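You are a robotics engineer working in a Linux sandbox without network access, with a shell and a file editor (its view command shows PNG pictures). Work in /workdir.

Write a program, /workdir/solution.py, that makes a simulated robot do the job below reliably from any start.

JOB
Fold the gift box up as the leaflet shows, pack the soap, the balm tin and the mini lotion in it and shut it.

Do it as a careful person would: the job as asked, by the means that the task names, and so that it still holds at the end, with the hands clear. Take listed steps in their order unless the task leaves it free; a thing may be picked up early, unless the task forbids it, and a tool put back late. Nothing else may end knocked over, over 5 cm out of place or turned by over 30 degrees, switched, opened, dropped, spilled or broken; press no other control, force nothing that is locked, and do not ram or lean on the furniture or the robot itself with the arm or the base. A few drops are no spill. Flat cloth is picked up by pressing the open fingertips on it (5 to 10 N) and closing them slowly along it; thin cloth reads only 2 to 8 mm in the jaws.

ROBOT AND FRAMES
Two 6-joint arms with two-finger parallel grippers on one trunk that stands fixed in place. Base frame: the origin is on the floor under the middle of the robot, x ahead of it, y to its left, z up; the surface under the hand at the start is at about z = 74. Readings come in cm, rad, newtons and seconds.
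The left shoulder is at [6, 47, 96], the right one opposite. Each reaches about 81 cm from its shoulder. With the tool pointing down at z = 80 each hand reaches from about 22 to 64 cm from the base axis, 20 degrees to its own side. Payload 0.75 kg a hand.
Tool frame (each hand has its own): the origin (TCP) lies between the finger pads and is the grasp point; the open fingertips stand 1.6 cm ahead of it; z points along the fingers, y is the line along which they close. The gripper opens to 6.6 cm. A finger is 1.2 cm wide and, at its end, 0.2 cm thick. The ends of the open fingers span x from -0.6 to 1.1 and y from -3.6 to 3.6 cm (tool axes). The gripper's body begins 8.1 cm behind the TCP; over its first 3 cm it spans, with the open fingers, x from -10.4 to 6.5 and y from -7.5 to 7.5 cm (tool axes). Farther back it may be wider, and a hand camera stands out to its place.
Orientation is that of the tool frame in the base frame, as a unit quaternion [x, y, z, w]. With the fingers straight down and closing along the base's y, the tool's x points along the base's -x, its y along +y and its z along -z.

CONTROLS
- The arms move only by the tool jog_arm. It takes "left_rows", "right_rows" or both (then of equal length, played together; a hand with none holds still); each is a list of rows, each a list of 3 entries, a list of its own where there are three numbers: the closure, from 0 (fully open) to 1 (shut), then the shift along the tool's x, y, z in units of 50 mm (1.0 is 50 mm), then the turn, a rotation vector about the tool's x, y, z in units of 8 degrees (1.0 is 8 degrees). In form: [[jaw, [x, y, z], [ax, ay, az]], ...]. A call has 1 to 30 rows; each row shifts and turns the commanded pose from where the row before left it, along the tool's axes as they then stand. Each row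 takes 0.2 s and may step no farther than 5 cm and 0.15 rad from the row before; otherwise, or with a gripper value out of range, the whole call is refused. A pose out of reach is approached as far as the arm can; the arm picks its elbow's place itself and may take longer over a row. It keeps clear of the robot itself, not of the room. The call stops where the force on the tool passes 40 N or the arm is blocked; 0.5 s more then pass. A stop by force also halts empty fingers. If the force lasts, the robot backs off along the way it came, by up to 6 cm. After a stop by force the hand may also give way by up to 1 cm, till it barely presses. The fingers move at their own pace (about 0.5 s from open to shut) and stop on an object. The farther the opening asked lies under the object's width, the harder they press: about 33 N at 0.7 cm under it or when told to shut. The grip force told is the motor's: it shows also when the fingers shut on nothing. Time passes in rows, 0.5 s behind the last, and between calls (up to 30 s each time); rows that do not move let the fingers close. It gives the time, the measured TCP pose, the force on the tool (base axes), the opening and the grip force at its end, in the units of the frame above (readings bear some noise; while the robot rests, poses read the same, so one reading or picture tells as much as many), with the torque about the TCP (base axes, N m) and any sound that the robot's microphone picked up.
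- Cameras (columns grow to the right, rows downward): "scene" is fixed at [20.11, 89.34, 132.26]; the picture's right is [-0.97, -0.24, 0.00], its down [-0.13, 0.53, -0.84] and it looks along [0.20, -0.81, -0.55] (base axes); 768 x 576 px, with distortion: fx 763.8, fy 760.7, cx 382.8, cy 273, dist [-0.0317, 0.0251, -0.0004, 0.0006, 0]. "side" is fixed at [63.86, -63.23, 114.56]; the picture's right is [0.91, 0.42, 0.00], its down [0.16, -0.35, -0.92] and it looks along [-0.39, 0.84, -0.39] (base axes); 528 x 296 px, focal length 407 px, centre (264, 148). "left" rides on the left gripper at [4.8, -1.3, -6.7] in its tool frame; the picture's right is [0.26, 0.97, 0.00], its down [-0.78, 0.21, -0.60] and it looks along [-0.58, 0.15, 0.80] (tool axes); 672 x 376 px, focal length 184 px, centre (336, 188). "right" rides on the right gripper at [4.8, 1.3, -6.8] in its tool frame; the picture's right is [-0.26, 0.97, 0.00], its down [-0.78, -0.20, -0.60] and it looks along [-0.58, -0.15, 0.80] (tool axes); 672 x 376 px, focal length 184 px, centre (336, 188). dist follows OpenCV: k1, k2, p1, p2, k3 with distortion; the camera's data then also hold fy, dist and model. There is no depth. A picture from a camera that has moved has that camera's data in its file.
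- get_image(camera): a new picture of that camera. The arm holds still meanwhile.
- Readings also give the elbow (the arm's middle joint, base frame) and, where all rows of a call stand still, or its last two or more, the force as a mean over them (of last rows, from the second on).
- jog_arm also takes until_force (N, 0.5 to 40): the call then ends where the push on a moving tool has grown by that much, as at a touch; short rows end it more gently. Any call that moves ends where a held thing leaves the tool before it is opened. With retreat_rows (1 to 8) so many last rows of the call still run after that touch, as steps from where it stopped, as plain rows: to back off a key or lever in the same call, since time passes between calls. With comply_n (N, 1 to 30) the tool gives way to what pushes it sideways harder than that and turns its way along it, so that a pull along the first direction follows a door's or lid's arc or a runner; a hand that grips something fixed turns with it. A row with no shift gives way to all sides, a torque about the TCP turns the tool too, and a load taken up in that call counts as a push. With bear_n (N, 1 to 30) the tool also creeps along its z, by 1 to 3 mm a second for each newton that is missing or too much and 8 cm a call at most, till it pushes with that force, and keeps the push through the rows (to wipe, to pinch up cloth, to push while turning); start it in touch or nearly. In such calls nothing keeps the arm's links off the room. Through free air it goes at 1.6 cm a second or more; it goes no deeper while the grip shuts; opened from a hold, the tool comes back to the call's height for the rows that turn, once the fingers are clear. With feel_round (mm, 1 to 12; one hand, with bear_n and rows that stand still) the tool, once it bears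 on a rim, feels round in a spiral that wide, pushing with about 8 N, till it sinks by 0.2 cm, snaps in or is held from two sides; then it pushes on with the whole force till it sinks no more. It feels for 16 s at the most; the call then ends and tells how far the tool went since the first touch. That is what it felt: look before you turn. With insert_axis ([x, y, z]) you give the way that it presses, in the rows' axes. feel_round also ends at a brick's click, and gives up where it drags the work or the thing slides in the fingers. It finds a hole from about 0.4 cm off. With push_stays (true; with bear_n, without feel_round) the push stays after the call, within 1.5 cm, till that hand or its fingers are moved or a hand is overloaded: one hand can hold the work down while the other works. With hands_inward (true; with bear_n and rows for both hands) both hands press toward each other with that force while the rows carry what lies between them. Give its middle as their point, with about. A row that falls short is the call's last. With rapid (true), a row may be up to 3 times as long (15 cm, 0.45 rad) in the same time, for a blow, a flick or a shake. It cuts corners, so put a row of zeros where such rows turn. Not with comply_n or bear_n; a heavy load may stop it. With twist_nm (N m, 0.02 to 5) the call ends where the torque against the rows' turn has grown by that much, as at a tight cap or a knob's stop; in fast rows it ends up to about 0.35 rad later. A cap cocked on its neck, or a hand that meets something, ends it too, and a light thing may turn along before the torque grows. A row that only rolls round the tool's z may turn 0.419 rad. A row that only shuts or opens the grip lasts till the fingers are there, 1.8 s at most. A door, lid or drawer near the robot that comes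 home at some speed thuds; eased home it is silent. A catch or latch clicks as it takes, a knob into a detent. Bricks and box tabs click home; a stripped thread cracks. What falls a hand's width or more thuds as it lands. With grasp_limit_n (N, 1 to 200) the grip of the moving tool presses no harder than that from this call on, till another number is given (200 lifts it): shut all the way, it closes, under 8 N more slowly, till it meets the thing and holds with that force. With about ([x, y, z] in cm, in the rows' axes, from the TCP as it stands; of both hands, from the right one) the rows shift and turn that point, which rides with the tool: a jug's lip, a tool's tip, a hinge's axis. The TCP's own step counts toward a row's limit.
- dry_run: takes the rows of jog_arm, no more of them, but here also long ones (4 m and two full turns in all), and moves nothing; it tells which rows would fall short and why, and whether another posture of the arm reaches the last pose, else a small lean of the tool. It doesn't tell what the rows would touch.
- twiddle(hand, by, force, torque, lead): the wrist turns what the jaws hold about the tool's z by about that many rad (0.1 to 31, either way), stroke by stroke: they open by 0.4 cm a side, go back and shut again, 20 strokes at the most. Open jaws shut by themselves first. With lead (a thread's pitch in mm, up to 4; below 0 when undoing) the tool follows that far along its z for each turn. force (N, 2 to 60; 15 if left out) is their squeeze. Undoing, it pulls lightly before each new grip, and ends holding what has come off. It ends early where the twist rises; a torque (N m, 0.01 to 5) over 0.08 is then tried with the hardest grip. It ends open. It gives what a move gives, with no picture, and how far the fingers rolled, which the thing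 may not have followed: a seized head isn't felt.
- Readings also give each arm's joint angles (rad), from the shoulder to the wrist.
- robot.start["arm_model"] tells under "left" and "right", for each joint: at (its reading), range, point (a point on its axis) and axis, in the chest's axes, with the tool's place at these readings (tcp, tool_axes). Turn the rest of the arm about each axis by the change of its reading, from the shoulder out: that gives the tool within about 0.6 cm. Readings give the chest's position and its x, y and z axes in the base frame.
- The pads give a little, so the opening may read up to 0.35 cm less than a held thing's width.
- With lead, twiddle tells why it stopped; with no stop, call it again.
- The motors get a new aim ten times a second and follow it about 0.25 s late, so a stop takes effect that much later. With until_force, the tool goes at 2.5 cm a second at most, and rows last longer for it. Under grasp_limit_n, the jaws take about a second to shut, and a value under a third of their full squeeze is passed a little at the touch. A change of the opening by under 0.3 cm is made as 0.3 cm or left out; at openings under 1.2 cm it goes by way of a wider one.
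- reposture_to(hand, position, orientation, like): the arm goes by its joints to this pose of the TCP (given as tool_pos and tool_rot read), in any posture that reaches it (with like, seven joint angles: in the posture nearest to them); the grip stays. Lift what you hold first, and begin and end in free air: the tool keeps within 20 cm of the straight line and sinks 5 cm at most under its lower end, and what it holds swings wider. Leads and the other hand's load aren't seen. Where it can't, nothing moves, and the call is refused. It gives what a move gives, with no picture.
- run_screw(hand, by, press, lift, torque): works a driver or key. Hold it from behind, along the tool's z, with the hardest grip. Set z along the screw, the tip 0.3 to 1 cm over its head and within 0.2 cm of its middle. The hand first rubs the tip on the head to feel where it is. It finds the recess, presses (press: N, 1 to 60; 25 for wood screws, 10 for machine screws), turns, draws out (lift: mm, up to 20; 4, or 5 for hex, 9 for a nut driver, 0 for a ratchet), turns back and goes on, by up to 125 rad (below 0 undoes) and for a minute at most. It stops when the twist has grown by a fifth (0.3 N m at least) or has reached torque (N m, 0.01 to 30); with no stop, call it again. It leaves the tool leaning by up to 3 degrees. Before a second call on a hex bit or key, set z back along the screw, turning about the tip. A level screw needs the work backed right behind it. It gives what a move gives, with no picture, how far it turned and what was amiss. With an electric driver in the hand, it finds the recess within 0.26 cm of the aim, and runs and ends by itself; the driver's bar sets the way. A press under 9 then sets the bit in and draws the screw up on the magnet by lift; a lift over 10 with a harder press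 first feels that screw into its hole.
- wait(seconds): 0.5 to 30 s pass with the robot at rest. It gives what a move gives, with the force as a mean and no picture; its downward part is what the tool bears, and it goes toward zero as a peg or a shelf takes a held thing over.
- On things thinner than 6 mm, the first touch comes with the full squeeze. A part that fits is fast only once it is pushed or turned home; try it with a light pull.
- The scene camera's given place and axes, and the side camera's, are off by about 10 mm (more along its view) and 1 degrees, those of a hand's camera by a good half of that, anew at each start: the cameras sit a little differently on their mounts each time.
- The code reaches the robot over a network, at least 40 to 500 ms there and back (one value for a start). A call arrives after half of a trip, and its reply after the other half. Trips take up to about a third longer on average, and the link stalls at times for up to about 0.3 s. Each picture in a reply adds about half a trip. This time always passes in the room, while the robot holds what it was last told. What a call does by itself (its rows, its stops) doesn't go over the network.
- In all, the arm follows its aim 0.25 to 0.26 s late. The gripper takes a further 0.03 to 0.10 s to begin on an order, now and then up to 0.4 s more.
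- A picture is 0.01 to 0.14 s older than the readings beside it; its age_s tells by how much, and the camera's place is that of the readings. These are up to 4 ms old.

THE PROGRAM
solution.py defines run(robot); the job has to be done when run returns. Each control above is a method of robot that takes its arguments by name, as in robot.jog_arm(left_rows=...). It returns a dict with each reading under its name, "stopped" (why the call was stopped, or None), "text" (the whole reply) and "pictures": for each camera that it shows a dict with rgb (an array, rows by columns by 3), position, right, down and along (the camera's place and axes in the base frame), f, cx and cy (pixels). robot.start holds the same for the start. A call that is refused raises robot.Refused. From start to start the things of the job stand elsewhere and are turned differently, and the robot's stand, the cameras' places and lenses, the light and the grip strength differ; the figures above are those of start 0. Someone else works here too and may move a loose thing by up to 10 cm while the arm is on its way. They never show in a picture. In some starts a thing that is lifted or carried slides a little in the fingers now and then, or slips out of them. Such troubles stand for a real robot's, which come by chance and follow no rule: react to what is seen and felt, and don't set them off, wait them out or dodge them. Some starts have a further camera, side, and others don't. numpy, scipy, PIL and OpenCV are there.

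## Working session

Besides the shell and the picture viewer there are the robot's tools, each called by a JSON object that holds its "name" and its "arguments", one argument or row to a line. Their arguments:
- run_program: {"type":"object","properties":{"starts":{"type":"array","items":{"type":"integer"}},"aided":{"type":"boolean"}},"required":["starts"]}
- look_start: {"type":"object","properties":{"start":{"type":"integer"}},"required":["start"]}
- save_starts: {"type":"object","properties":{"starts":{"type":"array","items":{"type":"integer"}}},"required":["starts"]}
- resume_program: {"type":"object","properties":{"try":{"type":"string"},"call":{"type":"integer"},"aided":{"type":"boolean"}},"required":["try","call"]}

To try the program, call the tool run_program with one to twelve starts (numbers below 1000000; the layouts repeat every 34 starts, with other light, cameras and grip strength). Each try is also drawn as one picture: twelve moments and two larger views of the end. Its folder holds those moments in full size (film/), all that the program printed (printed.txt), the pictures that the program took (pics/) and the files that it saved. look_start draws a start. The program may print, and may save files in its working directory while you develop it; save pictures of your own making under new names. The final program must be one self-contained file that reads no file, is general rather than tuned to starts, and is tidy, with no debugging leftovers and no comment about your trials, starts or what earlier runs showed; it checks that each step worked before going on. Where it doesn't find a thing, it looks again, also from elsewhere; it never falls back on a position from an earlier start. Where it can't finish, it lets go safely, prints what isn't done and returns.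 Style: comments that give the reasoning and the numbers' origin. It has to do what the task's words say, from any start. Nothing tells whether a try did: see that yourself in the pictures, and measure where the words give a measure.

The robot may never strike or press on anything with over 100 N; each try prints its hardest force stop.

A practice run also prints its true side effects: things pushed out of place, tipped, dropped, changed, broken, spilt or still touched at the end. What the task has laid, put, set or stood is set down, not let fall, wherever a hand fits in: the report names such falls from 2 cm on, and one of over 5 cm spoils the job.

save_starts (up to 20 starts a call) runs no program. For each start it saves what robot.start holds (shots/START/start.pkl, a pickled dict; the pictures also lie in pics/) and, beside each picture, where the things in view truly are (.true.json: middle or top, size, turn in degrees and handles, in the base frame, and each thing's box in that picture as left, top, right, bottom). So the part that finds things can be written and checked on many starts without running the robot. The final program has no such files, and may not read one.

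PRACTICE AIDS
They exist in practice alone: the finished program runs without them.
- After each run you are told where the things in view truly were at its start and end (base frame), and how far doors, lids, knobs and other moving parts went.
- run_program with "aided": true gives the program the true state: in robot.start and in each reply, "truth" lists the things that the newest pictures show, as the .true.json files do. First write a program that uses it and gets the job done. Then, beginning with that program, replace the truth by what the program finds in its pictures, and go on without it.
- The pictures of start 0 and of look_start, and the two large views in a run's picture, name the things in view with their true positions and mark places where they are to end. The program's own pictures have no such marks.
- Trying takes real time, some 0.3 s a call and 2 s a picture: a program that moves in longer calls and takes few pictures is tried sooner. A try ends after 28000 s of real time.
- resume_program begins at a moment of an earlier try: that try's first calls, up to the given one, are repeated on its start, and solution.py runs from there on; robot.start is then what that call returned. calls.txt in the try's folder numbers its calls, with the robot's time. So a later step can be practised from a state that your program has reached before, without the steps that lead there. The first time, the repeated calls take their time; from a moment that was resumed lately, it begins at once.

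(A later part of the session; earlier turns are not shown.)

{"name": "run_program", "arguments": {
  "starts": [1004,269,259,275,276,277,278,279,280,281],
  "aided": true
}}

```text
start 1004: the program ran to its end; ended at 921 s after 409 calls; force stops 0; side effects: none; picture: runs/116_start1004/film.png
truly, at the start (base frame, cm): gift box middle [42.4, 11.9, 74.1], turned -19.0 degrees; soap middle [46.7, -13.9, 75.9], turned -5.0 degrees; gift box inside top [42.4, 12.1, 74.3], turned -19.0 degrees; balm tin middle [46.0, -22.8, 75.8], turned -21.0 degrees; mini lotion middle [43.3, -31.2, 75.9], turned 74.0 degrees; gift box left front ear middle [28.8, 6.7, 74.1], turned to -0.0 degrees (shut 90.0, open 0.0); parts board middle [45.0, -22.6, 74.4], turned -11.0 degrees; gift box left side middle [31.9, 15.6, 74.1], turned to 0.0 degrees (shut 90.0, open 0.0); gift box front wall middle [39.3, 3.1, 74.1], turned to -0.0 degrees (shut 90.0, open 0.0); gift box wall top middle [38.3, 0.6, 74.1], turned to -0.0 degrees (shut 90.0, open 0.0); gift box inner wall middle [37.4, -2.0, 74.1], turned to 0.0 degrees (shut 90.0, open 0.0); gift box left back ear middle [35.0, 24.4, 74.1], turned to 0.0 degrees (shut 90.0, open 0.0); gift box back wall middle [45.5, 20.7, 74.1], turned to -0.0 degrees (shut 90.0, open 0.0); gift box right front ear middle [49.6, -0.7, 74.1], turned to -0.0 degrees (shut 90.0, open 0.0); gift box right side middle [52.8, 8.2, 74.1], turned to 0.0 degrees (shut 90.0, open 0.0); gift box left lid wing middle [39.1, 32.6, 74.1], turned to 0.0 degrees (shut 90.0, open 0.0)
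truly, at the end (base frame, cm): gift box middle [39.6, 17.2, 74.1], turned 14.0 degrees; soap middle [36.6, 14.6, 75.4], turned 14.0 degrees; gift box inside top [39.5, 17.3, 74.3], turned 14.0 degrees; balm tin middle [44.3, 17.0, 75.3], turned 81.0 degrees; mini lotion middle [38.8, 20.9, 75.4], turned 105.0 degrees; parts board middle [45.0, -22.6, 74.4], turned -11.0 degrees; gift box back wall middle [37.8, 24.0, 76.6], turned to 87.3 degrees (shut 90.0, open 0.0); gift box left back ear middle [32.1, 22.1, 76.6], turned to 89.4 degrees (shut 90.0, open 0.0); gift box right back ear middle [43.7, 25.1, 76.6], turned to 89.4 degrees (shut 90.0, open 0.0); gift box lid middle [39.4, 17.9, 78.9], turned to 92.9 degrees (shut 90.0, open 0.0); gift box left lid wing middle [31.4, 15.5, 77.1], turned to 87.7 degrees (shut 90.0, open 0.0); gift box right lid wing middle [47.5, 19.7, 77.1], turned to 87.7 degrees (shut 90.0, open 0.0); gift box left side middle [31.1, 15.0, 76.6], turned to 89.4 degrees (shut 90.0, open 0.0); gift box right side middle [48.0, 19.3, 76.6], turned to 89.4 degrees (shut 90.0, open 0.0); gift box wall top middle [41.2, 10.8, 79.0], turned to 88.0 degrees (shut 90.0, open 0.0); gift box lid flap middle [41.0, 11.6, 76.9], turned to 86.7 degrees (shut 90.0, open 0.0)
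truly, parts that move: gift box left front ear turns from 90 (shut) to 0 (open) degrees: -0 at the start, -14 to 150 on the way, 89.6 at the end; gift box left side turns from 90 (shut) to 0 (open) degrees: 0 at the start, 0 to 141.2 on the way, 89.4 at the end; gift box front wall turns from 90 (shut) to 0 (open) degrees: -0 at the start, -4.1 to 90.6 on the way, 89.4 at the end; gift box wall top turns from 90 (shut) to 0 (open) degrees: -0 at the start, -0.3 to 97.2 on the way, 88 at the end; gift box inner wall turns from 90 (shut) to 0 (open) degrees: 0 at the start, 0 to 110.2 on the way, 91.2 at the end; gift box left back ear turns from 90 (shut) to 0 (open) degrees: 0 at the start, -13.9 to 150.1 on the way, 89.4 at the end; gift box back wall turns from 90 (shut) to 0 (open) degrees: -0 at the start, -1.2 to 90.5 on the way, 87.3 at the end; gift box right front ear turns from 90 (shut) to 0 (open) degrees: -0 at the start, -16.3 to 149.6 on the way, 89.6 at the end
finished

start 269: the program ran to its end; ended at 898 s after 403 calls; force stops 0; side effects: none; picture: runs/116_start269/film.png
truly, at the start (base frame, cm): gift box middle [48.2, 11.1, 74.1], turned -11.0 degrees; soap middle [41.0, -24.5, 75.9], turned 111.0 degrees; gift box inside top [48.2, 11.3, 74.3], turned -11.0 degrees; balm tin middle [49.3, -21.2, 75.8], turned 95.0 degrees; mini lotion middle [58.0, -19.9, 75.9], turned -170.0 degrees; parts board middle [49.5, -22.2, 74.4], turned 105.0 degrees; gift box inner wall middle [45.3, -3.3, 74.1], turned to 0.0 degrees (shut 90.0, open 0.0); gift box left side middle [37.3, 13.3, 74.1], turned to 0.0 degrees (shut 90.0, open 0.0); gift box wall top middle [45.8, -0.7, 74.1], turned to -0.0 degrees (shut 90.0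, open 0.0); gift box left front ear middle [35.5, 4.0, 74.1], turned to -0.0 degrees (shut 90.0, open 0.0); gift box left back ear middle [39.2, 22.4, 74.1], turned to 0.0 degrees (shut 90.0, open 0.0); gift box front wall middle [46.3, 2.0, 74.1], turned to -0.0 degrees (shut 90.0, open 0.0); gift box back wall middle [50.0, 20.3, 74.1], turned to -0.0 degrees (shut 90.0, open 0.0); gift box right front ear middle [57.1, -0.3, 74.1], turned to -0.0 degrees (shut 90.0, open 0.0); gift box left lid wing middle [42.0, 31.2, 74.1], turned to 0.0 degrees (shut 90.0, open 0.0); gift box lid middle [51.8, 28.9, 74.1], turned to -0.0 degrees (shut 90.0, open 0.0)
truly, at the end (base frame, cm): gift box middle [39.8, 16.8, 74.1], turned 14.0 degrees; soap middle [37.3, 14.6, 75.4], turned -168.0 degrees; gift box inside top [39.7, 17.0, 74.3], turned 14.0 degrees; balm tin middle [44.5, 16.8, 75.3], turned -165.0 degrees; mini lotion middle [39.6, 20.7, 75.4], turned -77.0 degrees; gift box back wall middle [38.1, 23.7, 76.6], turned to 87.4 degrees (shut 90.0, open 0.0); gift box left back ear middle [32.4, 21.9, 76.6], turned to 89.4 degrees (shut 90.0, open 0.0); gift box right back ear middle [44.0, 24.7, 76.6], turned to 89.4 degrees (shut 90.0, open 0.0); parts board middle [49.5, -22.2, 74.4], turned 105.0 degrees; gift box lid middle [39.6, 17.5, 78.9], turned to 93.1 degrees (shut 90.0, open 0.0); gift box left lid wing middle [31.6, 15.3, 77.1], turned to 87.7 degrees (shut 90.0, open 0.0); gift box right lid wing middle [47.7, 19.2, 77.1], turned to 87.7 degrees (shut 90.0, open 0.0); gift box left side middle [31.3, 14.8, 76.6], turned to 89.5 degrees (shut 90.0, open 0.0); gift box right side middle [48.2, 18.9, 76.6], turned to 89.5 degrees (shut 90.0, open 0.0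); gift box wall top middle [41.3, 10.4, 78.9], turned to 91.1 degrees (shut 90.0, open 0.0); gift box lid flap middle [41.1, 11.2, 76.9], turned to 86.5 degrees (shut 90.0, open 0.0)
truly, parts that move: gift box inner wall turns from 90 (shut) to 0 (open) degrees: 0 at the start, 0 to 108.3 on the way, 88.1 at the end; gift box left side turns from 90 (shut) to 0 (open) degrees: 0 at the start, 0 to 143.1 on the way, 89.5 at the end; gift box wall top turns from 90 (shut) to 0 (open) degrees: -0 at the start, -0.3 to 97.3 on the way, 91.1 at the end; gift box left front ear turns from 90 (shut) to 0 (open) degrees: -0 at the start, -19.8 to 150.4 on the way, 89.6 at the end; gift box left back ear turns from 90 (shut) to 0 (open) degrees: 0 at the start, -19.7 to 149 on the way, 89.4 at the end; gift box front wall turns from 90 (shut) to 0 (open) degrees: -0 at the start, -1.3 to 90.5 on the way, 89.4 at the end; gift box back wall turns from 90 (shut) to 0 (open) degrees: -0 at the start, -1.4 to 90.5 on the way, 87.4 at the end; gift box right front ear turns from 90 (shut) to 0 (open) degrees: -0 at the start, -13.8 to 149.3 on the way, 89.6 at the end
finished

start 259: the program ran to its end; ended at 927 s after 423 calls; force stops 0; side effects: none; picture: runs/116_start259/film.png
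truly, at the start (base frame, cm): gift box middle [43.9, 22.5, 74.1], turned 27.0 degrees; soap middle [33.0, -17.7, 75.9], turned 137.0 degrees; gift box inside top [43.9, 22.6, 74.3], turned 27.0 degrees; balm tin middle [39.0, -11.1, 75.8], turned 121.0 degrees; mini lotion middle [46.3, -6.1, 75.9], turned -144.0 degrees; gift box left side middle [34.1, 17.4, 74.1], turned to 0.0 degrees (shut 90.0, open 0.0); gift box left back ear middle [29.9, 25.6, 74.1], turned to 0.0 degrees (shut 90.0, open 0.0); gift box left front ear middle [38.5, 9.0, 74.1], turned to -0.0 degrees (shut 90.0, open 0.0); gift box back wall middle [39.7, 30.8, 74.1], turned to -0.0 degrees (shut 90.0, open 0.0); gift box front wall middle [48.2, 14.2, 74.1], turned to -0.0 degrees (shut 90.0, open 0.0); gift box wall top middle [49.5, 11.8, 74.1], turned to -0.0 degrees (shut 90.0, open 0.0); gift box inner wall middle [50.7, 9.4, 74.1], turned to 0.0 degrees (shut 90.0, open 0.0); gift box left lid wing middle [26.6, 34.3, 74.1], turned to 0.0 degrees (shut 90.0, open 0.0); gift box right side middle [53.8, 27.6, 74.1], turned to 0.0 degrees (shut 90.0, open 0.0); gift box lid middle [35.6, 38.6, 74.1], turned to 0.0 degrees (shut 90.0, open 0.0); gift box right back ear middle [49.5, 35.8, 74.1], turned to 0.0 degrees (shut 90.0, open 0.0)
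truly, at the end (base frame, cm): gift box middle [39.2, 17.7, 74.1], turned 14.0 degrees; soap middle [36.4, 15.2, 75.4], turned -168.0 degrees; gift box inside top [39.1, 17.9, 74.3], turned 14.0 degrees; balm tin middle [43.8, 17.9, 75.3], turned -154.0 degrees; mini lotion middle [39.1, 21.7, 75.4], turned -76.0 degrees; parts board middle [39.6, -11.9, 74.4], turned 131.0 degrees; gift box back wall middle [37.4, 24.5, 76.6], turned to 87.3 degrees (shut 90.0, open 0.0); gift box left back ear middle [31.7, 22.6, 76.6], turned to 89.4 degrees (shut 90.0, open 0.0); gift box right back ear middle [43.3, 25.6, 76.6], turned to 89.4 degrees (shut 90.0, open 0.0); gift box lid middle [39.0, 18.4, 79.0], turned to 92.5 degrees (shut 90.0, open 0.0); gift box left lid wing middle [31.0, 16.1, 77.2], turned to 87.7 degrees (shut 90.0, open 0.0); gift box right lid wing middle [47.1, 20.2, 77.2], turned to 87.7 degrees (shut 90.0, open 0.0); gift box left side middle [30.7, 15.6, 76.6], turned to 89.2 degrees (shut 90.0, open 0.0); gift box right side middle [47.6, 19.9, 76.6], turned to 89.2 degrees (shut 90.0, open 0.0); gift box wall top middle [40.8, 11.3, 79.0], turned to 88.6 degrees (shut 90.0, open 0.0); gift box lid flap middle [40.6, 12.1, 77.0], turned to 87.1 degrees (shut 90.0, open 0.0)
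truly, parts that move: gift box left side turns from 90 (shut) to 0 (open) degrees: 0 at the start, -0.1 to 142.8 on the way, 89.2 at the end; gift box left back ear turns from 90 (shut) to 0 (open) degrees: 0 at the start, -18.8 to 149.4 on the way, 89.4 at the end; gift box left front ear turns from 90 (shut) to 0 (open) degrees: -0 at the start, -18.8 to 150 on the way, 89.6 at the end; gift box back wall turns from 90 (shut) to 0 (open) degrees: -0 at the start, -1.5 to 90.5 on the way, 87.3 at the end; gift box front wall turns from 90 (shut) to 0 (open) degrees: -0 at the start, -1.1 to 90.6 on the way, 89.4 at the end; gift box wall top turns from 90 (shut) to 0 (open) degrees: -0 at the start, -0.2 to 97.5 on the way, 88.6 at the end; gift box inner wall turns from 90 (shut) to 0 (open) degrees: 0 at the start, 0 to 110.5 on the way, 90.6 at the end; gift box left lid wing turns from 90 (shut) to 0 (open) degrees: 0 at the start, 0 to 144 on the way, 87.7 at the end
finished

start 275: the program ran to its end; ended at 976 s after 478 calls; force stops 0; side effects: soap was let fall 5 cm into its place; picture: runs/116_start275/film.png
truly, at the start (base frame, cm): gift box middle [48.3, 24.7, 74.1], turned -3.0 degrees; soap middle [43.9, -4.1, 75.9], turned 8.0 degrees; gift box inside top [48.3, 24.9, 74.3], turned -3.0 degrees; balm tin middle [45.3, -12.8, 75.8], turned -8.0 degrees; mini lotion middle [44.6, -21.7, 75.9], turned 87.0 degrees; gift box left side middle [37.2, 25.2, 74.1], turned to 0.0 degrees (shut 90.0, open 0.0); gift box left back ear middle [37.7, 34.5, 74.1], turned to 0.0 degrees (shut 90.0, open 0.0); gift box back wall middle [48.7, 34.0, 74.1], turned to -0.0 degrees (shut 90.0, open 0.0); gift box left front ear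 middle [36.8, 15.7, 74.1], turned to -0.0 degrees (shut 90.0, open 0.0); gift box front wall middle [47.8, 15.4, 74.1], turned to -0.0 degrees (shut 90.0, open 0.0); gift box left lid wing middle [39.2, 43.6, 74.1], turned to 0.0 degrees (shut 90.0, open 0.0); gift box wall top middle [47.7, 12.6, 74.1], turned to -0.0 degrees (shut 90.0, open 0.0); gift box lid middle [49.1, 42.8, 74.1], turned to -0.0 degrees (shut 90.0, open 0.0); gift box inner wall middle [47.6, 10.0, 74.1], turned to 0.0 degrees (shut 90.0, open 0.0); gift box right side middle [59.3, 24.2, 74.1], turned to 0.0 degrees (shut 90.0, open 0.0); parts board middle [44.3, -12.9, 74.4], turned 2.0 degrees
truly, at the end (base frame, cm): gift box middle [39.2, 17.6, 74.1], turned 13.0 degrees; soap middle [36.0, 15.0, 75.4], turned 10.0 degrees; gift box inside top [39.2, 17.8, 74.3], turned 13.0 degrees; balm tin middle [43.7, 17.4, 75.3], turned 85.0 degrees; mini lotion middle [38.6, 21.4, 75.4], turned 104.0 degrees; gift box back wall middle [37.6, 24.4, 76.6], turned to 87.4 degrees (shut 90.0, open 0.0); parts board middle [44.3, -12.9, 74.4], turned 2.0 degrees; gift box left back ear middle [31.9, 22.6, 76.6], turned to 89.5 degrees (shut 90.0, open 0.0); gift box right back ear middle [43.5, 25.4, 76.6], turned to 89.5 degrees (shut 90.0, open 0.0); gift box lid middle [39.0, 18.3, 78.9], turned to 92.8 degrees (shut 90.0, open 0.0); gift box left lid wing middle [31.1, 16.1, 77.1], turned to 87.7 degrees (shut 90.0, open 0.0); gift box right lid wing middle [47.1, 20.0, 77.1], turned to 87.7 degrees (shut 90.0, open 0.0); gift box left side middle [30.8, 15.6, 76.6], turned to 89.2 degrees (shut 90.0, open 0.0); gift box right side middle [47.6, 19.6, 76.6], turned to 89.2 degrees (shut 90.0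, open 0.0); gift box wall top middle [40.7, 11.2, 79.0], turned to 88.6 degrees (shut 90.0, open 0.0); gift box lid flap middle [40.5, 12.0, 76.9], turned to 86.8 degrees (shut 90.0, open 0.0)
truly, parts that move: gift box left side turns from 90 (shut) to 0 (open) degrees: 0 at the start, 0 to 144.2 on the way, 89.2 at the end; gift box left back ear turns from 90 (shut) to 0 (open) degrees: 0 at the start, -22.6 to 150.5 on the way, 89.5 at the end; gift box back wall turns from 90 (shut) to 0 (open) degrees: -0 at the start, -1.3 to 90.5 on the way, 87.4 at the end; gift box left front ear turns from 90 (shut) to 0 (open) degrees: -0 at the start, -22.7 to 150.7 on the way, 89.6 at the end; gift box front wall turns from 90 (shut) to 0 (open) degrees: -0 at the start, -3.1 to 90.6 on the way, 89.4 at the end; gift box left lid wing turns from 90 (shut) to 0 (open) degrees: 0 at the start, 0 to 143.1 on the way, 87.7 at the end; gift box wall top turns from 90 (shut) to 0 (open) degrees: -0 at the start, -0.2 to 97.4 on the way, 88.6 at the end; gift box lid turns from 90 (shut) to 0 (open) degrees: -0 at the start, -1.5 to 92.8 on the way, 92.8 at the end
finished

start 276: the program ran to its end; ended at 871 s after 417 calls; force stops 0; side effects: none; picture: runs/116_start276/film.png
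truly, at the start (base frame, cm): gift box middle [37.9, 12.8, 74.1], turned 10.0 degrees; soap middle [30.2, -21.0, 75.9], turned 123.0 degrees; gift box inside top [37.8, 12.9, 74.3], turned 10.0 degrees; balm tin middle [37.6, -16.1, 75.8], turned 107.0 degrees; mini lotion middle [45.9, -13.0, 75.9], turned -158.0 degrees; parts board middle [38.0, -17.0, 74.4], turned 117.0 degrees; gift box left side middle [27.0, 10.9, 74.1], turned to 0.0 degrees (shut 90.0, open 0.0); gift box front wall middle [39.4, 3.6, 74.1], turned to -0.0 degrees (shut 90.0, open 0.0); gift box left front ear middle [28.5, 1.6, 74.1], turned to -0.0 degrees (shut 90.0, open 0.0); gift box inner wall middle [40.3, -1.8, 74.1], turned to 0.0 degrees (shut 90.0, open 0.0); gift box back wall middle [36.3, 22.0, 74.1], turned to -0.0 degrees (shut 90.0, open 0.0); gift box left back ear middle [25.4, 20.1, 74.1], turned to 0.0 degrees (shut 90.0, open 0.0); gift box wall top middle [39.9, 0.9, 74.1], turned to -0.0 degrees (shut 90.0, open 0.0); gift box right side middle [48.8, 14.6, 74.1], turned to 0.0 degrees (shut 90.0, open 0.0); gift box right front ear middle [50.3, 5.2, 74.1], turned to -0.0 degrees (shut 90.0, open 0.0); gift box right back ear middle [47.2, 23.7, 74.1], turned to 0.0 degrees (shut 90.0, open 0.0)
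truly, at the end (base frame, cm): gift box middle [39.6, 17.3, 74.1], turned 15.0 degrees; soap middle [36.8, 14.8, 75.4], turned -168.0 degrees; gift box inside top [39.6, 17.5, 74.3], turned 15.0 degrees; balm tin middle [44.2, 17.1, 75.3], turned -164.0 degrees; mini lotion middle [39.5, 21.2, 75.4], turned -74.0 degrees; parts board middle [38.0, -17.0, 74.4], turned 117.0 degrees; gift box back wall middle [37.8, 24.1, 76.6], turned to 87.3 degrees (shut 90.0, open 0.0); gift box left back ear middle [32.1, 22.1, 76.6], turned to 89.4 degrees (shut 90.0, open 0.0); gift box right back ear middle [43.7, 25.2, 76.6], turned to 89.4 degrees (shut 90.0, open 0.0); gift box lid middle [39.4, 18.0, 79.0], turned to 92.3 degrees (shut 90.0, open 0.0); gift box left lid wing middle [31.5, 15.6, 77.2], turned to 87.7 degrees (shut 90.0, open 0.0); gift box right lid wing middle [47.5, 19.9, 77.2], turned to 87.7 degrees (shut 90.0, open 0.0); gift box left side middle [31.2, 15.1, 76.6], turned to 89.2 degrees (shut 90.0, open 0.0); gift box right side middle [48.0, 19.6, 76.6], turned to 89.1 degrees (shut 90.0, open 0.0); gift box wall top middle [41.3, 10.9, 79.0], turned to 87.7 degrees (shut 90.0, open 0.0); gift box lid flap middle [41.1, 11.7, 77.1], turned to 87.3 degrees (shut 90.0, open 0.0)
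truly, parts that move: gift box left side turns from 90 (shut) to 0 (open) degrees: 0 at the start, 0 to 143.9 on the way, 89.2 at the end; gift box front wall turns from 90 (shut) to 0 (open) degrees: -0 at the start, -0.4 to 90.6 on the way, 89.4 at the end; gift box left front ear turns from 90 (shut) to 0 (open) degrees: -0 at the start, -21.8 to 150.2 on the way, 89.6 at the end; gift box inner wall turns from 90 (shut) to 0 (open) degrees: 0 at the start, 0 to 110.2 on the way, 91.5 at the end; gift box back wall turns from 90 (shut) to 0 (open) degrees: -0 at the start, -1.4 to 90.5 on the way, 87.3 at the end; gift box left back ear turns from 90 (shut) to 0 (open) degrees: 0 at the start, -21.7 to 149.6 on the way, 89.4 at the end; gift box wall top turns from 90 (shut) to 0 (open) degrees: -0 at the start, -0.3 to 97.2 on the way, 87.7 at the end; gift box right side turns from 90 (shut) to 0 (open) degrees: 0 at the start, 0 to 143.1 on the way, 89.1 at the end
finished

start 277: the program ran to its end; ended at 907 s after 441 calls; force stops 0; side effects: none; picture: runs/116_start277/film.png
truly, at the start (base frame, cm): gift box middle [42.9, 4.1, 74.1], turned 6.0 degrees; soap middle [50.8, -34.2, 75.9], turned -166.0 degrees; gift box inside top [42.8, 4.3, 74.3], turned 6.0 degrees; balm tin middle [48.5, -25.6, 75.8], turned 178.0 degrees; mini lotion middle [48.3, -16.8, 75.9], turned -87.0 degrees; gift box left side middle [31.9, 2.9, 74.1], turned to 0.0 degrees (shut 90.0, open 0.0); gift box left front ear middle [32.9, -6.5, 74.1], turned to -0.0 degrees (shut 90.0, open 0.0); gift box front wall middle [43.9, -5.1, 74.1], turned to -0.0 degrees (shut 90.0, open 0.0); gift box left back ear middle [30.9, 12.1, 74.1], turned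 to 0.0 degrees (shut 90.0, open 0.0); gift box wall top middle [44.2, -7.8, 74.1], turned to -0.0 degrees (shut 90.0, open 0.0); gift box back wall middle [41.8, 13.4, 74.1], turned to -0.0 degrees (shut 90.0, open 0.0); gift box inner wall middle [44.5, -10.5, 74.1], turned to 0.0 degrees (shut 90.0, open 0.0); gift box right side middle [53.9, 5.4, 74.1], turned to 0.0 degrees (shut 90.0, open 0.0); gift box right front ear middle [54.9, -4.1, 74.1], turned to -0.0 degrees (shut 90.0, open 0.0); gift box left lid wing middle [30.9, 21.3, 74.1], turned to 0.0 degrees (shut 90.0, open 0.0); parts board middle [49.5, -25.5, 74.4], turned -172.0 degrees
truly, at the end (base frame, cm): gift box middle [38.7, 16.7, 74.1], turned 14.0 degrees; soap middle [35.9, 14.4, 75.4], turned 9.0 degrees; gift box inside top [38.7, 16.8, 74.3], turned 14.0 degrees; balm tin middle [43.3, 16.4, 75.3], turned -68.0 degrees; mini lotion middle [38.7, 20.6, 75.4], turned -76.0 degrees; gift box back wall middle [37.1, 23.5, 76.6], turned to 87.4 degrees (shut 90.0, open 0.0); gift box left back ear middle [31.4, 21.7, 76.6], turned to 89.4 degrees (shut 90.0, open 0.0); gift box right back ear middle [43.0, 24.5, 76.6], turned to 89.4 degrees (shut 90.0, open 0.0); parts board middle [49.5, -25.5, 74.4], turned -172.0 degrees; gift box lid middle [38.6, 17.4, 78.9], turned to 93.0 degrees (shut 90.0, open 0.0); gift box left lid wing middle [30.6, 15.1, 77.1], turned to 87.7 degrees (shut 90.0, open 0.0); gift box right lid wing middle [46.7, 19.0, 77.1], turned to 87.7 degrees (shut 90.0, open 0.0); gift box left side middle [30.3, 14.6, 76.6], turned to 89.3 degrees (shut 90.0, open 0.0); gift box right side middle [47.2, 18.7, 76.6], turned to 89.3 degrees (shut 90.0, open 0.0); gift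 box wall top middle [40.3, 10.2, 79.0], turned to 88.2 degrees (shut 90.0, open 0.0); gift box lid flap middle [40.1, 11.1, 76.9], turned to 86.6 degrees (shut 90.0, open 0.0)
truly, parts that move: gift box left side turns from 90 (shut) to 0 (open) degrees: 0 at the start, 0 to 142.6 on the way, 89.3 at the end; gift box left front ear turns from 90 (shut) to 0 (open) degrees: -0 at the start, -18.3 to 151 on the way, 89.6 at the end; gift box front wall turns from 90 (shut) to 0 (open) degrees: -0 at the start, -2.1 to 90.6 on the way, 89.4 at the end; gift box left back ear turns from 90 (shut) to 0 (open) degrees: 0 at the start, -18.3 to 149.2 on the way, 89.4 at the end; gift box wall top turns from 90 (shut) to 0 (open) degrees: -0 at the start, -0.3 to 97.4 on the way, 88.2 at the end; gift box back wall turns from 90 (shut) to 0 (open) degrees: -0 at the start, -1.2 to 90.5 on the way, 87.4 at the end; gift box inner wall turns from 90 (shut) to 0 (open) degrees: 0 at the start, 0 to 110.5 on the way, 90.9 at the end; gift box right side turns from 90 (shut) to 0 (open) degrees: 0 at the start, 0 to 142.5 on the way, 89.3 at the end
finished

start 278: the program ran to its end; ended at 897 s after 427 calls; force stops 0; side effects: none; picture: runs/116_start278/film.png
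truly, at the start (base frame, cm): gift box middle [43.8, 16.8, 74.1], turned -14.0 degrees; soap middle [40.5, -23.5, 75.9], turned 122.0 degrees; gift box inside top [43.9, 17.0, 74.3], turned -14.0 degrees; balm tin middle [48.0, -18.8, 75.8], turned 106.0 degrees; mini lotion middle [56.4, -16.0, 75.9], turned -159.0 degrees; gift box left side middle [33.1, 19.6, 74.1], turned to -0.0 degrees (shut 90.0, open 0.0); gift box left front ear middle [30.7, 10.4, 74.1], turned to -0.0 degrees (shut 90.0, open 0.0); gift box front wall middle [41.5, 7.8, 74.1], turned to -0.0 degrees (shut 90.0, open 0.0); gift box left back ear middle [35.4, 28.5, 74.1], turned to 0.0 degrees (shut 90.0, open 0.0); gift box back wall middle [46.1, 25.9, 74.1], turned to -0.0 degrees (shut 90.0, open 0.0); gift box wall top middle [40.8, 5.1, 74.1], turned to -0.0 degrees (shut 90.0, open 0.0); gift box inner wall middle [40.1, 2.5, 74.1], turned to 0.0 degrees (shut 90.0, open 0.0); gift box right side middle [54.5, 14.1, 74.1], turned to 0.0 degrees (shut 90.0, open 0.0); gift box left lid wing middle [38.7, 37.1, 74.1], turned to 0.0 degrees (shut 90.0, open 0.0); gift box right front ear middle [52.2, 4.9, 74.1], turned to -0.0 degrees (shut 90.0, open 0.0); gift box lid middle [48.3, 34.4, 74.1], turned to 0.0 degrees (shut 90.0, open 0.0)
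truly, at the end (base frame, cm): gift box middle [39.7, 17.1, 74.1], turned 14.0 degrees; soap middle [36.8, 14.8, 75.4], turned -171.0 degrees; gift box inside top [39.7, 17.3, 74.3], turned 14.0 degrees; balm tin middle [43.5, 16.8, 75.3], turned -155.0 degrees; mini lotion middle [39.3, 21.2, 75.4], turned -75.0 degrees; gift box back wall middle [38.0, 23.9, 76.6], turned to 87.8 degrees (shut 90.0, open 0.0); gift box left back ear middle [32.3, 22.0, 76.6], turned to 89.8 degrees (shut 90.0, open 0.0); gift box right back ear middle [43.9, 24.9, 76.6], turned to 89.8 degrees (shut 90.0, open 0.0); parts board middle [48.4, -19.7, 74.4], turned 116.0 degrees; gift box lid middle [39.6, 17.8, 78.8], turned to 93.2 degrees (shut 90.0, open 0.0); gift box left lid wing middle [31.6, 15.5, 77.0], turned to 87.7 degrees (shut 90.0, open 0.0); gift box right lid wing middle [47.6, 19.5, 77.0], turned to 87.7 degrees (shut 90.0, open 0.0); gift box left side middle [31.3, 14.9, 76.6], turned to 89.3 degrees (shut 90.0, open 0.0); gift box right side middle [48.1, 19.2, 76.6], turned to 89.3 degrees (shut 90.0, open 0.0); gift box wall top middle [41.4, 10.7, 79.0], turned to 88.6 degrees (shut 90.0, open 0.0); gift box lid flap middle [41.2, 11.5, 76.8], turned to 86.5 degrees (shut 90.0, open 0.0)
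truly, parts that move: gift box left side turns from 90 (shut) to 0 (open) degrees: -0 at the start, -0 to 143.2 on the way, 89.3 at the end; gift box left front ear turns from 90 (shut) to 0 (open) degrees: -0 at the start, -20.1 to 150 on the way, 89.6 at the end; gift box front wall turns from 90 (shut) to 0 (open) degrees: -0 at the start, -1.7 to 90.6 on the way, 89.4 at the end; gift box left back ear turns from 90 (shut) to 0 (open) degrees: 0 at the start, -20 to 149.5 on the way, 89.8 at the end; gift box back wall turns from 90 (shut) to 0 (open) degrees: -0 at the start, -1.2 to 90.5 on the way, 87.8 at the end; gift box wall top turns from 90 (shut) to 0 (open) degrees: -0 at the start, -0.3 to 97.1 on the way, 88.6 at the end; gift box inner wall turns from 90 (shut) to 0 (open) degrees: 0 at the start, 0 to 108.2 on the way, 90.6 at the end; gift box right side turns from 90 (shut) to 0 (open) degrees: 0 at the start, 0 to 144.4 on the way, 89.3 at the end
finished

start 279: the program ran to its end; ended at 921 s after 432 calls; force stops 0; side effects: none; picture: runs/116_start279/film.png
truly, at the start (base frame, cm): gift box middle [40.9, 7.1, 74.1], turned 19.0 degrees; soap middle [41.9, -29.4, 75.9], turned 149.0 degrees; gift box inside top [40.9, 7.3, 74.3], turned 19.0 degrees; balm tin middle [46.3, -21.8, 75.8], turned 133.0 degrees; mini lotion middle [52.5, -15.4, 75.9], turned -132.0 degrees; gift box left side middle [30.5, 3.5, 74.1], turned to 0.0 degrees (shut 90.0, open 0.0); gift box left back ear middle [27.5, 12.3, 74.1], turned to 0.0 degrees (shut 90.0, open 0.0); gift box back wall middle [37.9, 16.0, 74.1], turned to -0.0 degrees (shut 90.0, open 0.0); parts board middle [47.1, -22.4, 74.4], turned 143.0 degrees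; gift box front wall middle [44.0, -1.7, 74.1], turned to -0.0 degrees (shut 90.0, open 0.0); gift box left front ear middle [33.6, -5.5, 74.1], turned to -0.0 degrees (shut 90.0, open 0.0); gift box left lid wing middle [25.5, 21.3, 74.1], turned to 0.0 degrees (shut 90.0, open 0.0); gift box lid middle [35.0, 24.3, 74.1], turned to -0.0 degrees (shut 90.0, open 0.0); gift box wall top middle [44.9, -4.3, 74.1], turned to -0.0 degrees (shut 90.0, open 0.0); gift box right side middle [51.4, 10.8, 74.1], turned to 0.0 degrees (shut 90.0, open 0.0); gift box right back ear middle [48.3, 19.5, 74.1], turned to 0.0 degrees (shut 90.0, open 0.0)
truly, at the end (base frame, cm): gift box middle [39.9, 17.5, 74.1], turned 14.0 degrees; soap middle [37.2, 15.2, 75.4], turned -168.0 degrees; gift box inside top [39.9, 17.7, 74.3], turned 14.0 degrees; balm tin middle [44.5, 17.4, 75.3], turned -126.0 degrees; mini lotion middle [39.5, 21.5, 75.4], turned -77.0 degrees; gift box back wall middle [38.3, 24.4, 76.6], turned to 87.4 degrees (shut 90.0, open 0.0); parts board middle [47.1, -22.4, 74.4], turned 143.0 degrees; gift box left back ear middle [32.5, 22.5, 76.6], turned to 89.4 degrees (shut 90.0, open 0.0); gift box right back ear middle [44.2, 25.4, 76.6], turned to 89.4 degrees (shut 90.0, open 0.0); gift box lid middle [39.8, 18.2, 78.9], turned to 92.8 degrees (shut 90.0, open 0.0); gift box left lid wing middle [31.8, 16.0, 77.1], turned to 87.7 degrees (shut 90.0, open 0.0); gift box right lid wing middle [47.9, 19.9, 77.1], turned to 87.9 degrees (shut 90.0, open 0.0); gift box left side middle [31.5, 15.5, 76.6], turned to 89.2 degrees (shut 90.0, open 0.0); gift box right side middle [48.4, 19.6, 76.6], turned to 89.2 degrees (shut 90.0, open 0.0); gift box wall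 top middle [41.5, 11.1, 79.0], turned to 88.1 degrees (shut 90.0, open 0.0); gift box lid flap middle [41.3, 11.9, 76.9], turned to 86.8 degrees (shut 90.0, open 0.0)
truly, parts that move: gift box left side turns from 90 (shut) to 0 (open) degrees: 0 at the start, 0 to 142.9 on the way, 89.2 at the end; gift box left back ear turns from 90 (shut) to 0 (open) degrees: 0 at the start, -19 to 149.6 on the way, 89.4 at the end; gift box back wall turns from 90 (shut) to 0 (open) degrees: -0 at the start, -1.2 to 90.5 on the way, 87.4 at the end; gift box front wall turns from 90 (shut) to 0 (open) degrees: -0 at the start, -1.3 to 90.5 on the way, 89.4 at the end; gift box left front ear turns from 90 (shut) to 0 (open) degrees: -0 at the start, -19.1 to 150.4 on the way, 89.6 at the end; gift box left lid wing turns from 90 (shut) to 0 (open) degrees: 0 at the start, -0.3 to 145.4 on the way, 87.7 at the end; gift box lid turns from 90 (shut) to 0 (open) degrees: -0 at the start, -0.8 to 92.8 on the way, 92.8 at the end; gift box wall top turns from 90 (shut) to 0 (open) degrees: -0 at the start, -0.3 to 97.6 on the way, 88.1 at the end
finished

start 280: the program ran to its end; ended at 924 s after 400 calls; force stops 0; side effects: none; picture: runs/116_start280/film.png
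truly, at the start (base frame, cm): gift box middle [49.1, 22.2, 74.1], turned 26.0 degrees; soap middle [41.8, -11.8, 75.9], turned 90.0 degrees; gift box inside top [49.0, 22.4, 74.3], turned 26.0 degrees; balm tin middle [50.6, -11.8, 75.8], turned 74.0 degrees; mini lotion middle [59.2, -13.8, 75.9], turned 169.0 degrees; gift box left side middle [39.1, 17.5, 74.1], turned to 0.0 degrees (shut 90.0, open 0.0); gift box left back ear middle [35.1, 25.8, 74.1], turned to 0.0 degrees (shut 90.0, open 0.0); gift box back wall middle [45.0, 30.7, 74.1], turned to -0.0 degrees (shut 90.0, open 0.0); gift box left front ear middle [43.2, 8.9, 74.1], turned to -0.0 degrees (shut 90.0, open 0.0); gift box left lid wing middle [32.1, 34.5, 74.1], turned to 0.0 degrees (shut 90.0, open 0.0); gift box lid middle [41.2, 38.6, 74.1], turned to 0.0 degrees (shut 90.0, open 0.0); gift box front wall middle [53.1, 13.8, 74.1], turned to -0.0 degrees (shut 90.0, open 0.0); gift box wall top middle [54.3, 11.4, 74.1], turned to -0.0 degrees (shut 90.0, open 0.0); gift box inner wall middle [55.4, 8.9, 74.1], turned to 0.0 degrees (shut 90.0, open 0.0); gift box right side middle [59.0, 27.0, 74.1], turned to 0.0 degrees (shut 90.0, open 0.0); gift box right back ear middle [55.0, 35.4, 74.1], turned to 0.0 degrees (shut 90.0, open 0.0)
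truly, at the end (base frame, cm): gift box middle [39.9, 17.1, 74.1], turned 15.0 degrees; soap middle [37.7, 15.0, 75.4], turned -168.0 degrees; gift box inside top [39.9, 17.3, 74.3], turned 15.0 degrees; balm tin middle [44.5, 17.0, 75.3], turned 169.0 degrees; mini lotion middle [39.3, 21.0, 75.4], turned -74.0 degrees; gift box back wall middle [38.1, 23.9, 76.6], turned to 87.8 degrees (shut 90.0, open 0.0); gift box left back ear middle [32.5, 22.0, 76.6], turned to 90.0 degrees (shut 90.0, open 0.0); gift box right back ear middle [44.0, 25.0, 76.6], turned to 90.0 degrees (shut 90.0, open 0.0); gift box lid middle [39.7, 17.8, 78.8], turned to 93.6 degrees (shut 90.0, open 0.0); parts board middle [50.5, -12.8, 74.4], turned 84.0 degrees; gift box left lid wing middle [31.8, 15.5, 77.0], turned to 87.8 degrees (shut 90.0, open 0.0); gift box left side middle [31.5, 14.9, 76.6], turned to 89.4 degrees (shut 90.0, open 0.0); gift box right lid wing middle [47.8, 19.6, 77.0], turned to 87.8 degrees (shut 90.0, open 0.0); gift box right side middle [48.3, 19.3, 76.6], turned to 89.4 degrees (shut 90.0, open 0.0); gift box wall top middle [41.6, 10.7, 79.0], turned to 88.1 degrees (shut 90.0, open 0.0); gift box lid flap middle [41.4, 11.5, 76.7], turned to 86.2 degrees (shut 90.0, open 0.0)
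truly, parts that move: gift box left side turns from 90 (shut) to 0 (open) degrees: 0 at the start, 0 to 142.9 on the way, 89.4 at the end; gift box left back ear turns from 90 (shut) to 0 (open) degrees: 0 at the start, -19.3 to 149.2 on the way, 90 at the end; gift box back wall turns from 90 (shut) to 0 (open) degrees: -0 at the start, -1.4 to 90.5 on the way, 87.8 at the end; gift box left front ear turns from 90 (shut) to 0 (open) degrees: -0 at the start, -19.3 to 151 on the way, 89.6 at the end; gift box left lid wing turns from 90 (shut) to 0 (open) degrees: 0 at the start, 0 to 145.5 on the way, 87.8 at the end; gift box lid turns from 90 (shut) to 0 (open) degrees: 0 at the start, -0.3 to 93.6 on the way, 93.6 at the end; gift box front wall turns from 90 (shut) to 0 (open) degrees: -0 at the start, -2.2 to 90.6 on the way, 89.4 at the end; gift box wall top turns from 90 (shut) to 0 (open) degrees: -0 at the start, -0.3 to 97.5 on the way, 88.1 at the end
finished

start 281: the program ran to its end; ended at 987 s after 426 calls; force stops 0; side effects: none; picture: runs/116_start281/film.png
truly, at the start (base frame, cm): gift box middle [44.8, 22.3, 74.1], turned 23.0 degrees; soap middle [56.6, -17.8, 75.9], turned -138.0 degrees; gift box inside top [44.7, 22.4, 74.3], turned 23.0 degrees; balm tin middle [50.6, -11.3, 75.8], turned -154.0 degrees; mini lotion middle [46.3, -3.6, 75.9], turned -59.0 degrees; parts board middle [51.4, -10.7, 74.4], turned -144.0 degrees; gift box left front ear middle [38.2, 9.3, 74.1], turned to -0.0 degrees (shut 90.0, open 0.0); gift box inner wall middle [50.5, 8.7, 74.1], turned to 0.0 degrees (shut 90.0, open 0.0); gift box left side middle [34.6, 18.0, 74.1], turned to 0.0 degrees (shut 90.0, open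 0.0); gift box wall top middle [49.4, 11.1, 74.1], turned to -0.0 degrees (shut 90.0, open 0.0); gift box left back ear middle [31.0, 26.6, 74.1], turned to 0.0 degrees (shut 90.0, open 0.0); gift box front wall middle [48.4, 13.7, 74.1], turned to -0.0 degrees (shut 90.0, open 0.0); gift box back wall middle [41.2, 30.9, 74.1], turned to -0.0 degrees (shut 90.0, open 0.0); gift box left lid wing middle [28.5, 35.5, 74.1], turned to 0.0 degrees (shut 90.0, open 0.0); gift box lid middle [37.8, 39.0, 74.1], turned to -0.0 degrees (shut 90.0, open 0.0); gift box right side middle [55.0, 26.5, 74.1], turned to 0.0 degrees (shut 90.0, open 0.0)
truly, at the end (base frame, cm): gift box middle [40.0, 17.3, 74.1], turned 15.0 degrees; soap middle [37.6, 15.0, 75.4], turned 13.0 degrees; gift box inside top [40.0, 17.5, 74.3], turned 15.0 degrees; balm tin middle [45.0, 17.3, 75.3], turned -59.0 degrees; mini lotion middle [40.1, 21.3, 75.4], turned 105.0 degrees; gift box back wall middle [38.3, 24.1, 76.6], turned to 87.3 degrees (shut 90.0, open 0.0); gift box left back ear middle [32.6, 22.2, 76.6], turned to 89.4 degrees (shut 90.0, open 0.0); gift box right back ear middle [44.2, 25.2, 76.6], turned to 89.4 degrees (shut 90.0, open 0.0); gift box lid middle [39.9, 18.0, 79.0], turned to 92.5 degrees (shut 90.0, open 0.0); gift box left lid wing middle [31.9, 15.6, 77.2], turned to 87.7 degrees (shut 90.0, open 0.0); parts board middle [51.4, -10.7, 74.4], turned -144.0 degrees; gift box right lid wing middle [47.9, 19.8, 77.2], turned to 87.7 degrees (shut 90.0, open 0.0); gift box left side middle [31.6, 15.1, 76.6], turned to 89.2 degrees (shut 90.0, open 0.0); gift box right side middle [48.4, 19.5, 76.6], turned to 89.2 degrees (shut 90.0, open 0.0); gift box wall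 top middle [41.7, 10.9, 79.0], turned to 88.5 degrees (shut 90.0, open 0.0); gift box lid flap middle [41.5, 11.7, 77.0], turned to 87.0 degrees (shut 90.0, open 0.0)
truly, parts that move: gift box left front ear turns from 90 (shut) to 0 (open) degrees: -0 at the start, -27.2 to 150.7 on the way, 89.6 at the end; gift box inner wall turns from 90 (shut) to 0 (open) degrees: 0 at the start, 0 to 110 on the way, 90.7 at the end; gift box left side turns from 90 (shut) to 0 (open) degrees: 0 at the start, 0 to 145.8 on the way, 89.2 at the end; gift box wall top turns from 90 (shut) to 0 (open) degrees: -0 at the start, -0.3 to 97.5 on the way, 88.5 at the end; gift box left back ear turns from 90 (shut) to 0 (open) degrees: 0 at the start, -27.1 to 149.3 on the way, 89.4 at the end; gift box front wall turns from 90 (shut) to 0 (open) degrees: -0 at the start, -2.2 to 90.6 on the way, 89.4 at the end; gift box back wall turns from 90 (shut) to 0 (open) degrees: -0 at the start, -1.3 to 90.5 on the way, 87.3 at the end; gift box left lid wing turns from 90 (shut) to 0 (open) degrees: 0 at the start, -0.1 to 143.9 on the way, 87.7 at the end
finished
```

```bash
cd /workdir; dev/sum 116; for r in runs/116_start*; do echo -n "$r: "; awk '/try: the lid is not/{f=1} f&&/LOOK/{match($0,/LOOK [A-Za-z!]+/); s=substr($0,RSTART+5,RLENGTH-5); match($0,/bw=[0-9]+ l=[0-9]+/); split(substr($0,RSTART,RLENGTH),a,/[= ]/); split($0,b,"|"); split(b[2],c," "); printf "%d(%s) ", a[2]+a[4], c[1]} END{print ""}' $r/log.txt; done; awk '/pack soap/{f=1} /pack tin/{f=0} f' runs/116_start275/log.txt | sed 's/ | \(-\?[0-9.]*,-\?[0-9.]*,-\?[0-9.]*\) bw=.*wt=[0-9?]*/ | \1/' | cut -c1-260
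```

```text
## 16_start1004 {'front wall': 2} {'l!/S': 3, 'L/s!': 1}
   #398 OFF l-9; #401 OFF l-12; FINISHED t=921 bw=87 f=87 l=93 wt=88
## 116_start259 {'blank': 4, 'front wall': 2} {'l!/S': 2}
   #409 OFF l-10; FINISHED t=927 bw=87 f=87 l=92 wt=89
## 116_start269 {'front wall': 2} {'l!/S': 6}
   cal LLLLLLLLLRRRRRRRRS; #107 OFF nbe+9; #120 OFF nbe+10; #389 OFF l-8; FINISHED t=898 bw=87 f=86 l=93 wt=91
## 116_start275 {'near side': 2, 'front wall': 2} {'l!/S': 2}
   #96 scoop<act2 BUMP row 3 (left hand): the held thing left the tool; #302 lift_to<carry BUMP row 10 (left hand): the held thing left the tool; FINISHED t=976 bw=87 f=87 l=93 wt=89
## 116_start276 {'front wall': 2} {'l!/S': 3}
   FINISHED t=871 bw=87 f=87 l=92 wt=88
## 116_start277 {'front wall': 2} {'l!/S': 3}
   FINISHED t=907 bw=87 f=87 l=93 wt=88
## 116_start278 {'far side': 2, 'front wall': 2} {'l!/S': 3}
   FINISHED t=897 bw=88 f=86 l=93 wt=89
## 116_start279 {'front wall': 2} {'l!/S': 2}
   #261 lift_to<carry BUMP row 7 (right hand): the held thing left the tool; FINISHED t=921 bw=87 f=87 l=93 wt=88
## 116_start280 {'front wall': 2} {'l!/S': 4}
   FINISHED t=924 bw=88 f=86 l=94 wt=88
## 116_start281 {'blank': 4, 'near side': 2, 'front wall': 2} {'l!/S': 4}
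   FINISHED t=987 bw=87 f=87 l=92 wt=88
runs/116_start1004: 175(-0.4,0.1,-0.4) 168(0.0,0.2,-0.5) 170(0.0,0.1,-0.2) 173(-0.0,0.1,-0.1) 176(-0.3,0.1,-0.3) 
runs/116_start259: 172(0.1,-0.2,-0.2) 176(0.1,-0.2,-0.0) 177(0.0,-0.3,0.1) 175(0.2,-0.3,0.1) 177(0.2,-0.1,-0.0) 
runs/116_start269: 172(-0.2,0.1,-0.2) 172(-0.2,0.2,0.1) 177(-0.2,0.1,0.2) 180(-0.2,0.2,0.1) 176(-0.0,0.2,0.1) 
runs/116_start275: 178(-0.1,0.1,-0.0) 174(-0.2,0.1,0.1) 176(-0.3,0.0,-0.0) 175(-0.1,0.0,0.2) 175(-0.0,0.1,-0.0) 
runs/116_start276: 178(-0.1,-0.1,0.3) 178(-0.2,-0.1,0.6) 179(-0.3,-0.2,0.5) 177(-0.1,-0.2,0.7) 179(-0.0,-0.0,0.2) 
runs/116_start277: 179(-0.1,0.3,0.2) 176(-0.2,0.3,0.3) 175(-0.3,0.3,0.3) 174(-0.2,0.3,0.5) 178(-0.1,0.3,0.2) 
runs/116_start278: 175(-0.2,0.2,-0.7) 179(-0.2,0.2,-0.7) 179(-0.1,0.2,-0.6) 178(-0.1,0.2,-0.6) 175(-0.0,0.2,-0.7) 
runs/116_start279: 179(0.0,0.1,0.2) 178(-0.0,0.0,0.3) 179(-0.2,-0.1,0.3) 180(0.0,-0.1,0.3) 179(0.1,0.1,0.2) 
runs/116_start280: 172(-0.2,0.0,0.0) 175(-0.2,0.0,0.2) 172(-0.3,-0.0,0.6) 172(-0.2,0.1,0.5) 175(-0.1,0.1,0.1) 
runs/116_start281: 176(-0.1,-0.1,-0.0) 176(-0.1,-0.1,-0.0) 178(-0.2,-0.2,-0.1) 176(-0.1,-0.2,-0.0) 178(-0.1,-0.0,-0.2) 
-- #266 t=644 pack soap
-- #266 t=644 try: the box does not stay in place
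#267 slide<act2 r -3.9,-7.1,2.4 e 0.6,-0.3,0.8 F -3,-6,5 w0.85 g31 | 0.6,-0.9,0.0  
#268 act2<stand_box r -7.7,-6.4,8.9 e -0.2,0.3,-0.1 F -0,-1,-2 w2.55 | -0.0,-1.1,-1.0  
#271 LOOK LSLSLS at 39.0,16.6,13.3 fw=90 wt=88 iw=92 bw=36 l=6 f=55 fs=89 ffe=90 fbe=87 gw=85 ns=89 nfe=90 nbe=88 nw=86 OFF l+6 | -0.0,-0.2,0.7
#273 sweep<read_labels r -6.4,-24.0,21.1 e 0.3,-0.3,0.2 F 5,4,1 | -0.0,-0.2,0.7  
#274 FIND soap right span 26 z 74.8 43.7,-4.8,74.8 yaw 8 | 43.9,-5.0,75.9 yaw 8.0 T0
#277 sweep<bare_spot r -6.0,-17.4,20.9 e -0.7,0.4,-0.1 F -5,-5,-1 | -0.0,-0.2,0.7  
#279 sweep<bare_spot r -4.9,-17.8,21.1 e 0.4,0.0,0.1 F 6,5,1 | -0.0,-0.2,0.7  
#280 FIND tin right span 15 z 74.8 45.1,-13.5,74.8 yaw -8 | 45.3,-13.7,75.8 yaw -8.0 T0
#283 FIND soap right span 1.2 z 74.8 none | 43.9,-5.0,75.9 yaw 8.0 T0
#283 BODY soap n1 sc 0.89 43.8,-4.7,75.9 T0 | 43.9,-5.0,75.9 T0
#286 grasp<carry r -0.3,-21.9,1.3 e -0.0,-0.1,-0.2 F -1,-1,2 w4.70 | -0.0,-0.2,0.7  
#287 lift_to<carry r -8.8,-12.4,4.3 e -0.6,0.2,-0.7 F 3,4,-1 w4.70 | -0.0,-0.2,0.7  
#290 set_down<carry r -8.3,-12.8,0.5 e -0.1,-0.2,-0.2 F -4,-3,5 w4.70 | -0.0,-0.2,0.7  
#291 set_down<carry r -8.2,-12.8,9.6 e -0.1,-0.2,-0.4 F -1,0,-2 w5.62 | -0.0,-0.2,0.7  
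#292 FIND soap right span 1.2 z 74.0 33.8,2.1,74.0 yaw 20 | 34.0,1.9,75.1 yaw 21.0 T0
#296 FIND soap left span 1.2 z 74.0 33.7,2.1,74.0 yaw 20 | 34.0,1.9,75.1 yaw 21.0 T0
#301 grasp<carry l -8.5,-12.7,0.6 e 0.1,0.2,-0.1 F -2,5,5 w4.70 | -0.1,-0.2,0.7  
#302 lift_to<carry l -3.0,-1.6,6.9 e 0.2,-0.2,0.1 F 1,-1,-1 w0.00 | -0.1,-0.1,0.7 stopped in row 10 (left hand): the held thing left the tool; the commanded pose is now the measured one  BUMPED stopped in row 10 (left hand): the held thing left the tool; the c
#303 let_go<pack_good r -15.1,-35.9,24.3 e 0.2,0.0,0.1 F 4,3,0 | -0.1,-0.1,0.7  
#304 let_go<pack_good r -15.2,-35.9,24.3 e 0.2,0.0,0.0 F 3,2,1 | -0.1,-0.1,0.7  
#306 let_go<pack_good l -2.8,-2.2,7.6 e 0.2,-0.5,0.7 F 0,-0,-1 w1.52 | -0.1,-0.1,0.7  
#307 let_go<pack_good l -2.9,-2.2,20.8 e 0.1,-0.5,0.8 F 0,-1,-2 w2.59 | -0.1,-0.1,0.7  
#311 LOOK LSLSLS at 39.0,16.8,13.1 fw=90 wt=88 iw=92 bw=40 f=58 fs=89 ffe=90 fbe=87 gw=85 ns=89 nfe=90 nbe=88 nw=86  | 0.0,-0.3,0.9
#313 views<search l -3.7,0.3,22.7 e 0.3,0.3,-0.1 F -1,3,-0 | 0.0,-0.3,0.9  
#315 views<search l -8.8,8.1,20.0 e -0.2,-0.1,0.1 F 1,-1,-0 | 0.0,-0.3,0.9  
#318 views<search r -11.7,-12.0,18.6 e -0.3,-0.1,-0.2 F -3,-3,-1 | 0.0,-0.3,0.9  
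#321 BODY soap n4 sc 0.82 36.4,14.3,75.6 T12 | 36.4,14.3,75.4 T0
#324 sweep<bare_spot r -5.6,-18.1,21.2 e -0.4,-0.1,0.3 F -7,-5,-1 | 0.0,-0.3,0.9  
#326 sweep<bare_spot r -4.9,-17.8,20.9 e 0.3,0.2,-0.0 F 6,5,1 | 0.0,-0.3,0.9  
#327 FIND tin right span 15 z 74.8 45.1,-13.5,74.8 yaw -8 | 45.3,-13.7,75.8 yaw -8.0 T0
#331 FIND soap left span 1.2 z 74.5 36.3,14.6,74.5 yaw 12 | 36.4,14.3,75.4 yaw 13.0 T0
#336 grasp<carry l -3.3,-1.5,1.2 e -0.2,-0.0,0.0 F -1,3,6 w4.74 | -0.0,-0.2,0.9  
#337 lift_to<carry l -8.3,-12.8,7.3 e -0.1,-0.0,-0.1 F -2,5,0 w4.74 | -0.0,-0.2,0.9  
#340 set_down<carry l -8.2,-12.8,0.8 e -0.1,-0.1,0.1 F 0,-2,8 w4.74 | -0.0,-0.2,0.9  
#341 set_down<carry l -8.2,-12.8,9.7 e -0.1,-0.0,-0.3 F -1,0,-2 w5.62 | -0.0,-0.2,0.9  
#344 FIND soap left span 1.2 z 74.0 34.2,2.4,74.0 yaw 0 | 34.4,2.2,75.1 yaw 2.0 T0
#348 FIND soap left span 1.2 z 74.0 none | 34.4,2.2,75.1 yaw 2.0 T0
#348 BODY soap n1 sc 0.82 34.4,2.5,75.1 T0 | 34.4,2.2,75.1 T0
#353 grasp<carry l -7.7,-12.6,0.5 e 0.1,0.2,-0.2 F 0,1,4 w4.70 | -0.1,-0.2,0.8  
#354 lift_to<carry l -3.4,-1.5,6.8 e -0.2,-0.1,-0.1 F 3,-4,-2 w4.70 | -0.1,-0.2,0.8  
#357 set_down<carry l -3.4,-1.2,0.8 e -0.1,0.2,-0.1 F -1,1,3 w4.70 | -0.1,-0.2,0.8  
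#358 set_down<carry l -3.3,-1.2,10.0 e -0.0,0.2,0.0 F 1,-1,-2 w5.62 | -0.1,-0.2,0.8  
#361 FIND soap left span 1.2 z 74.3 35.9,14.7,74.3 yaw 13 | 35.9,14.4,75.4 yaw 14.0 T0
```

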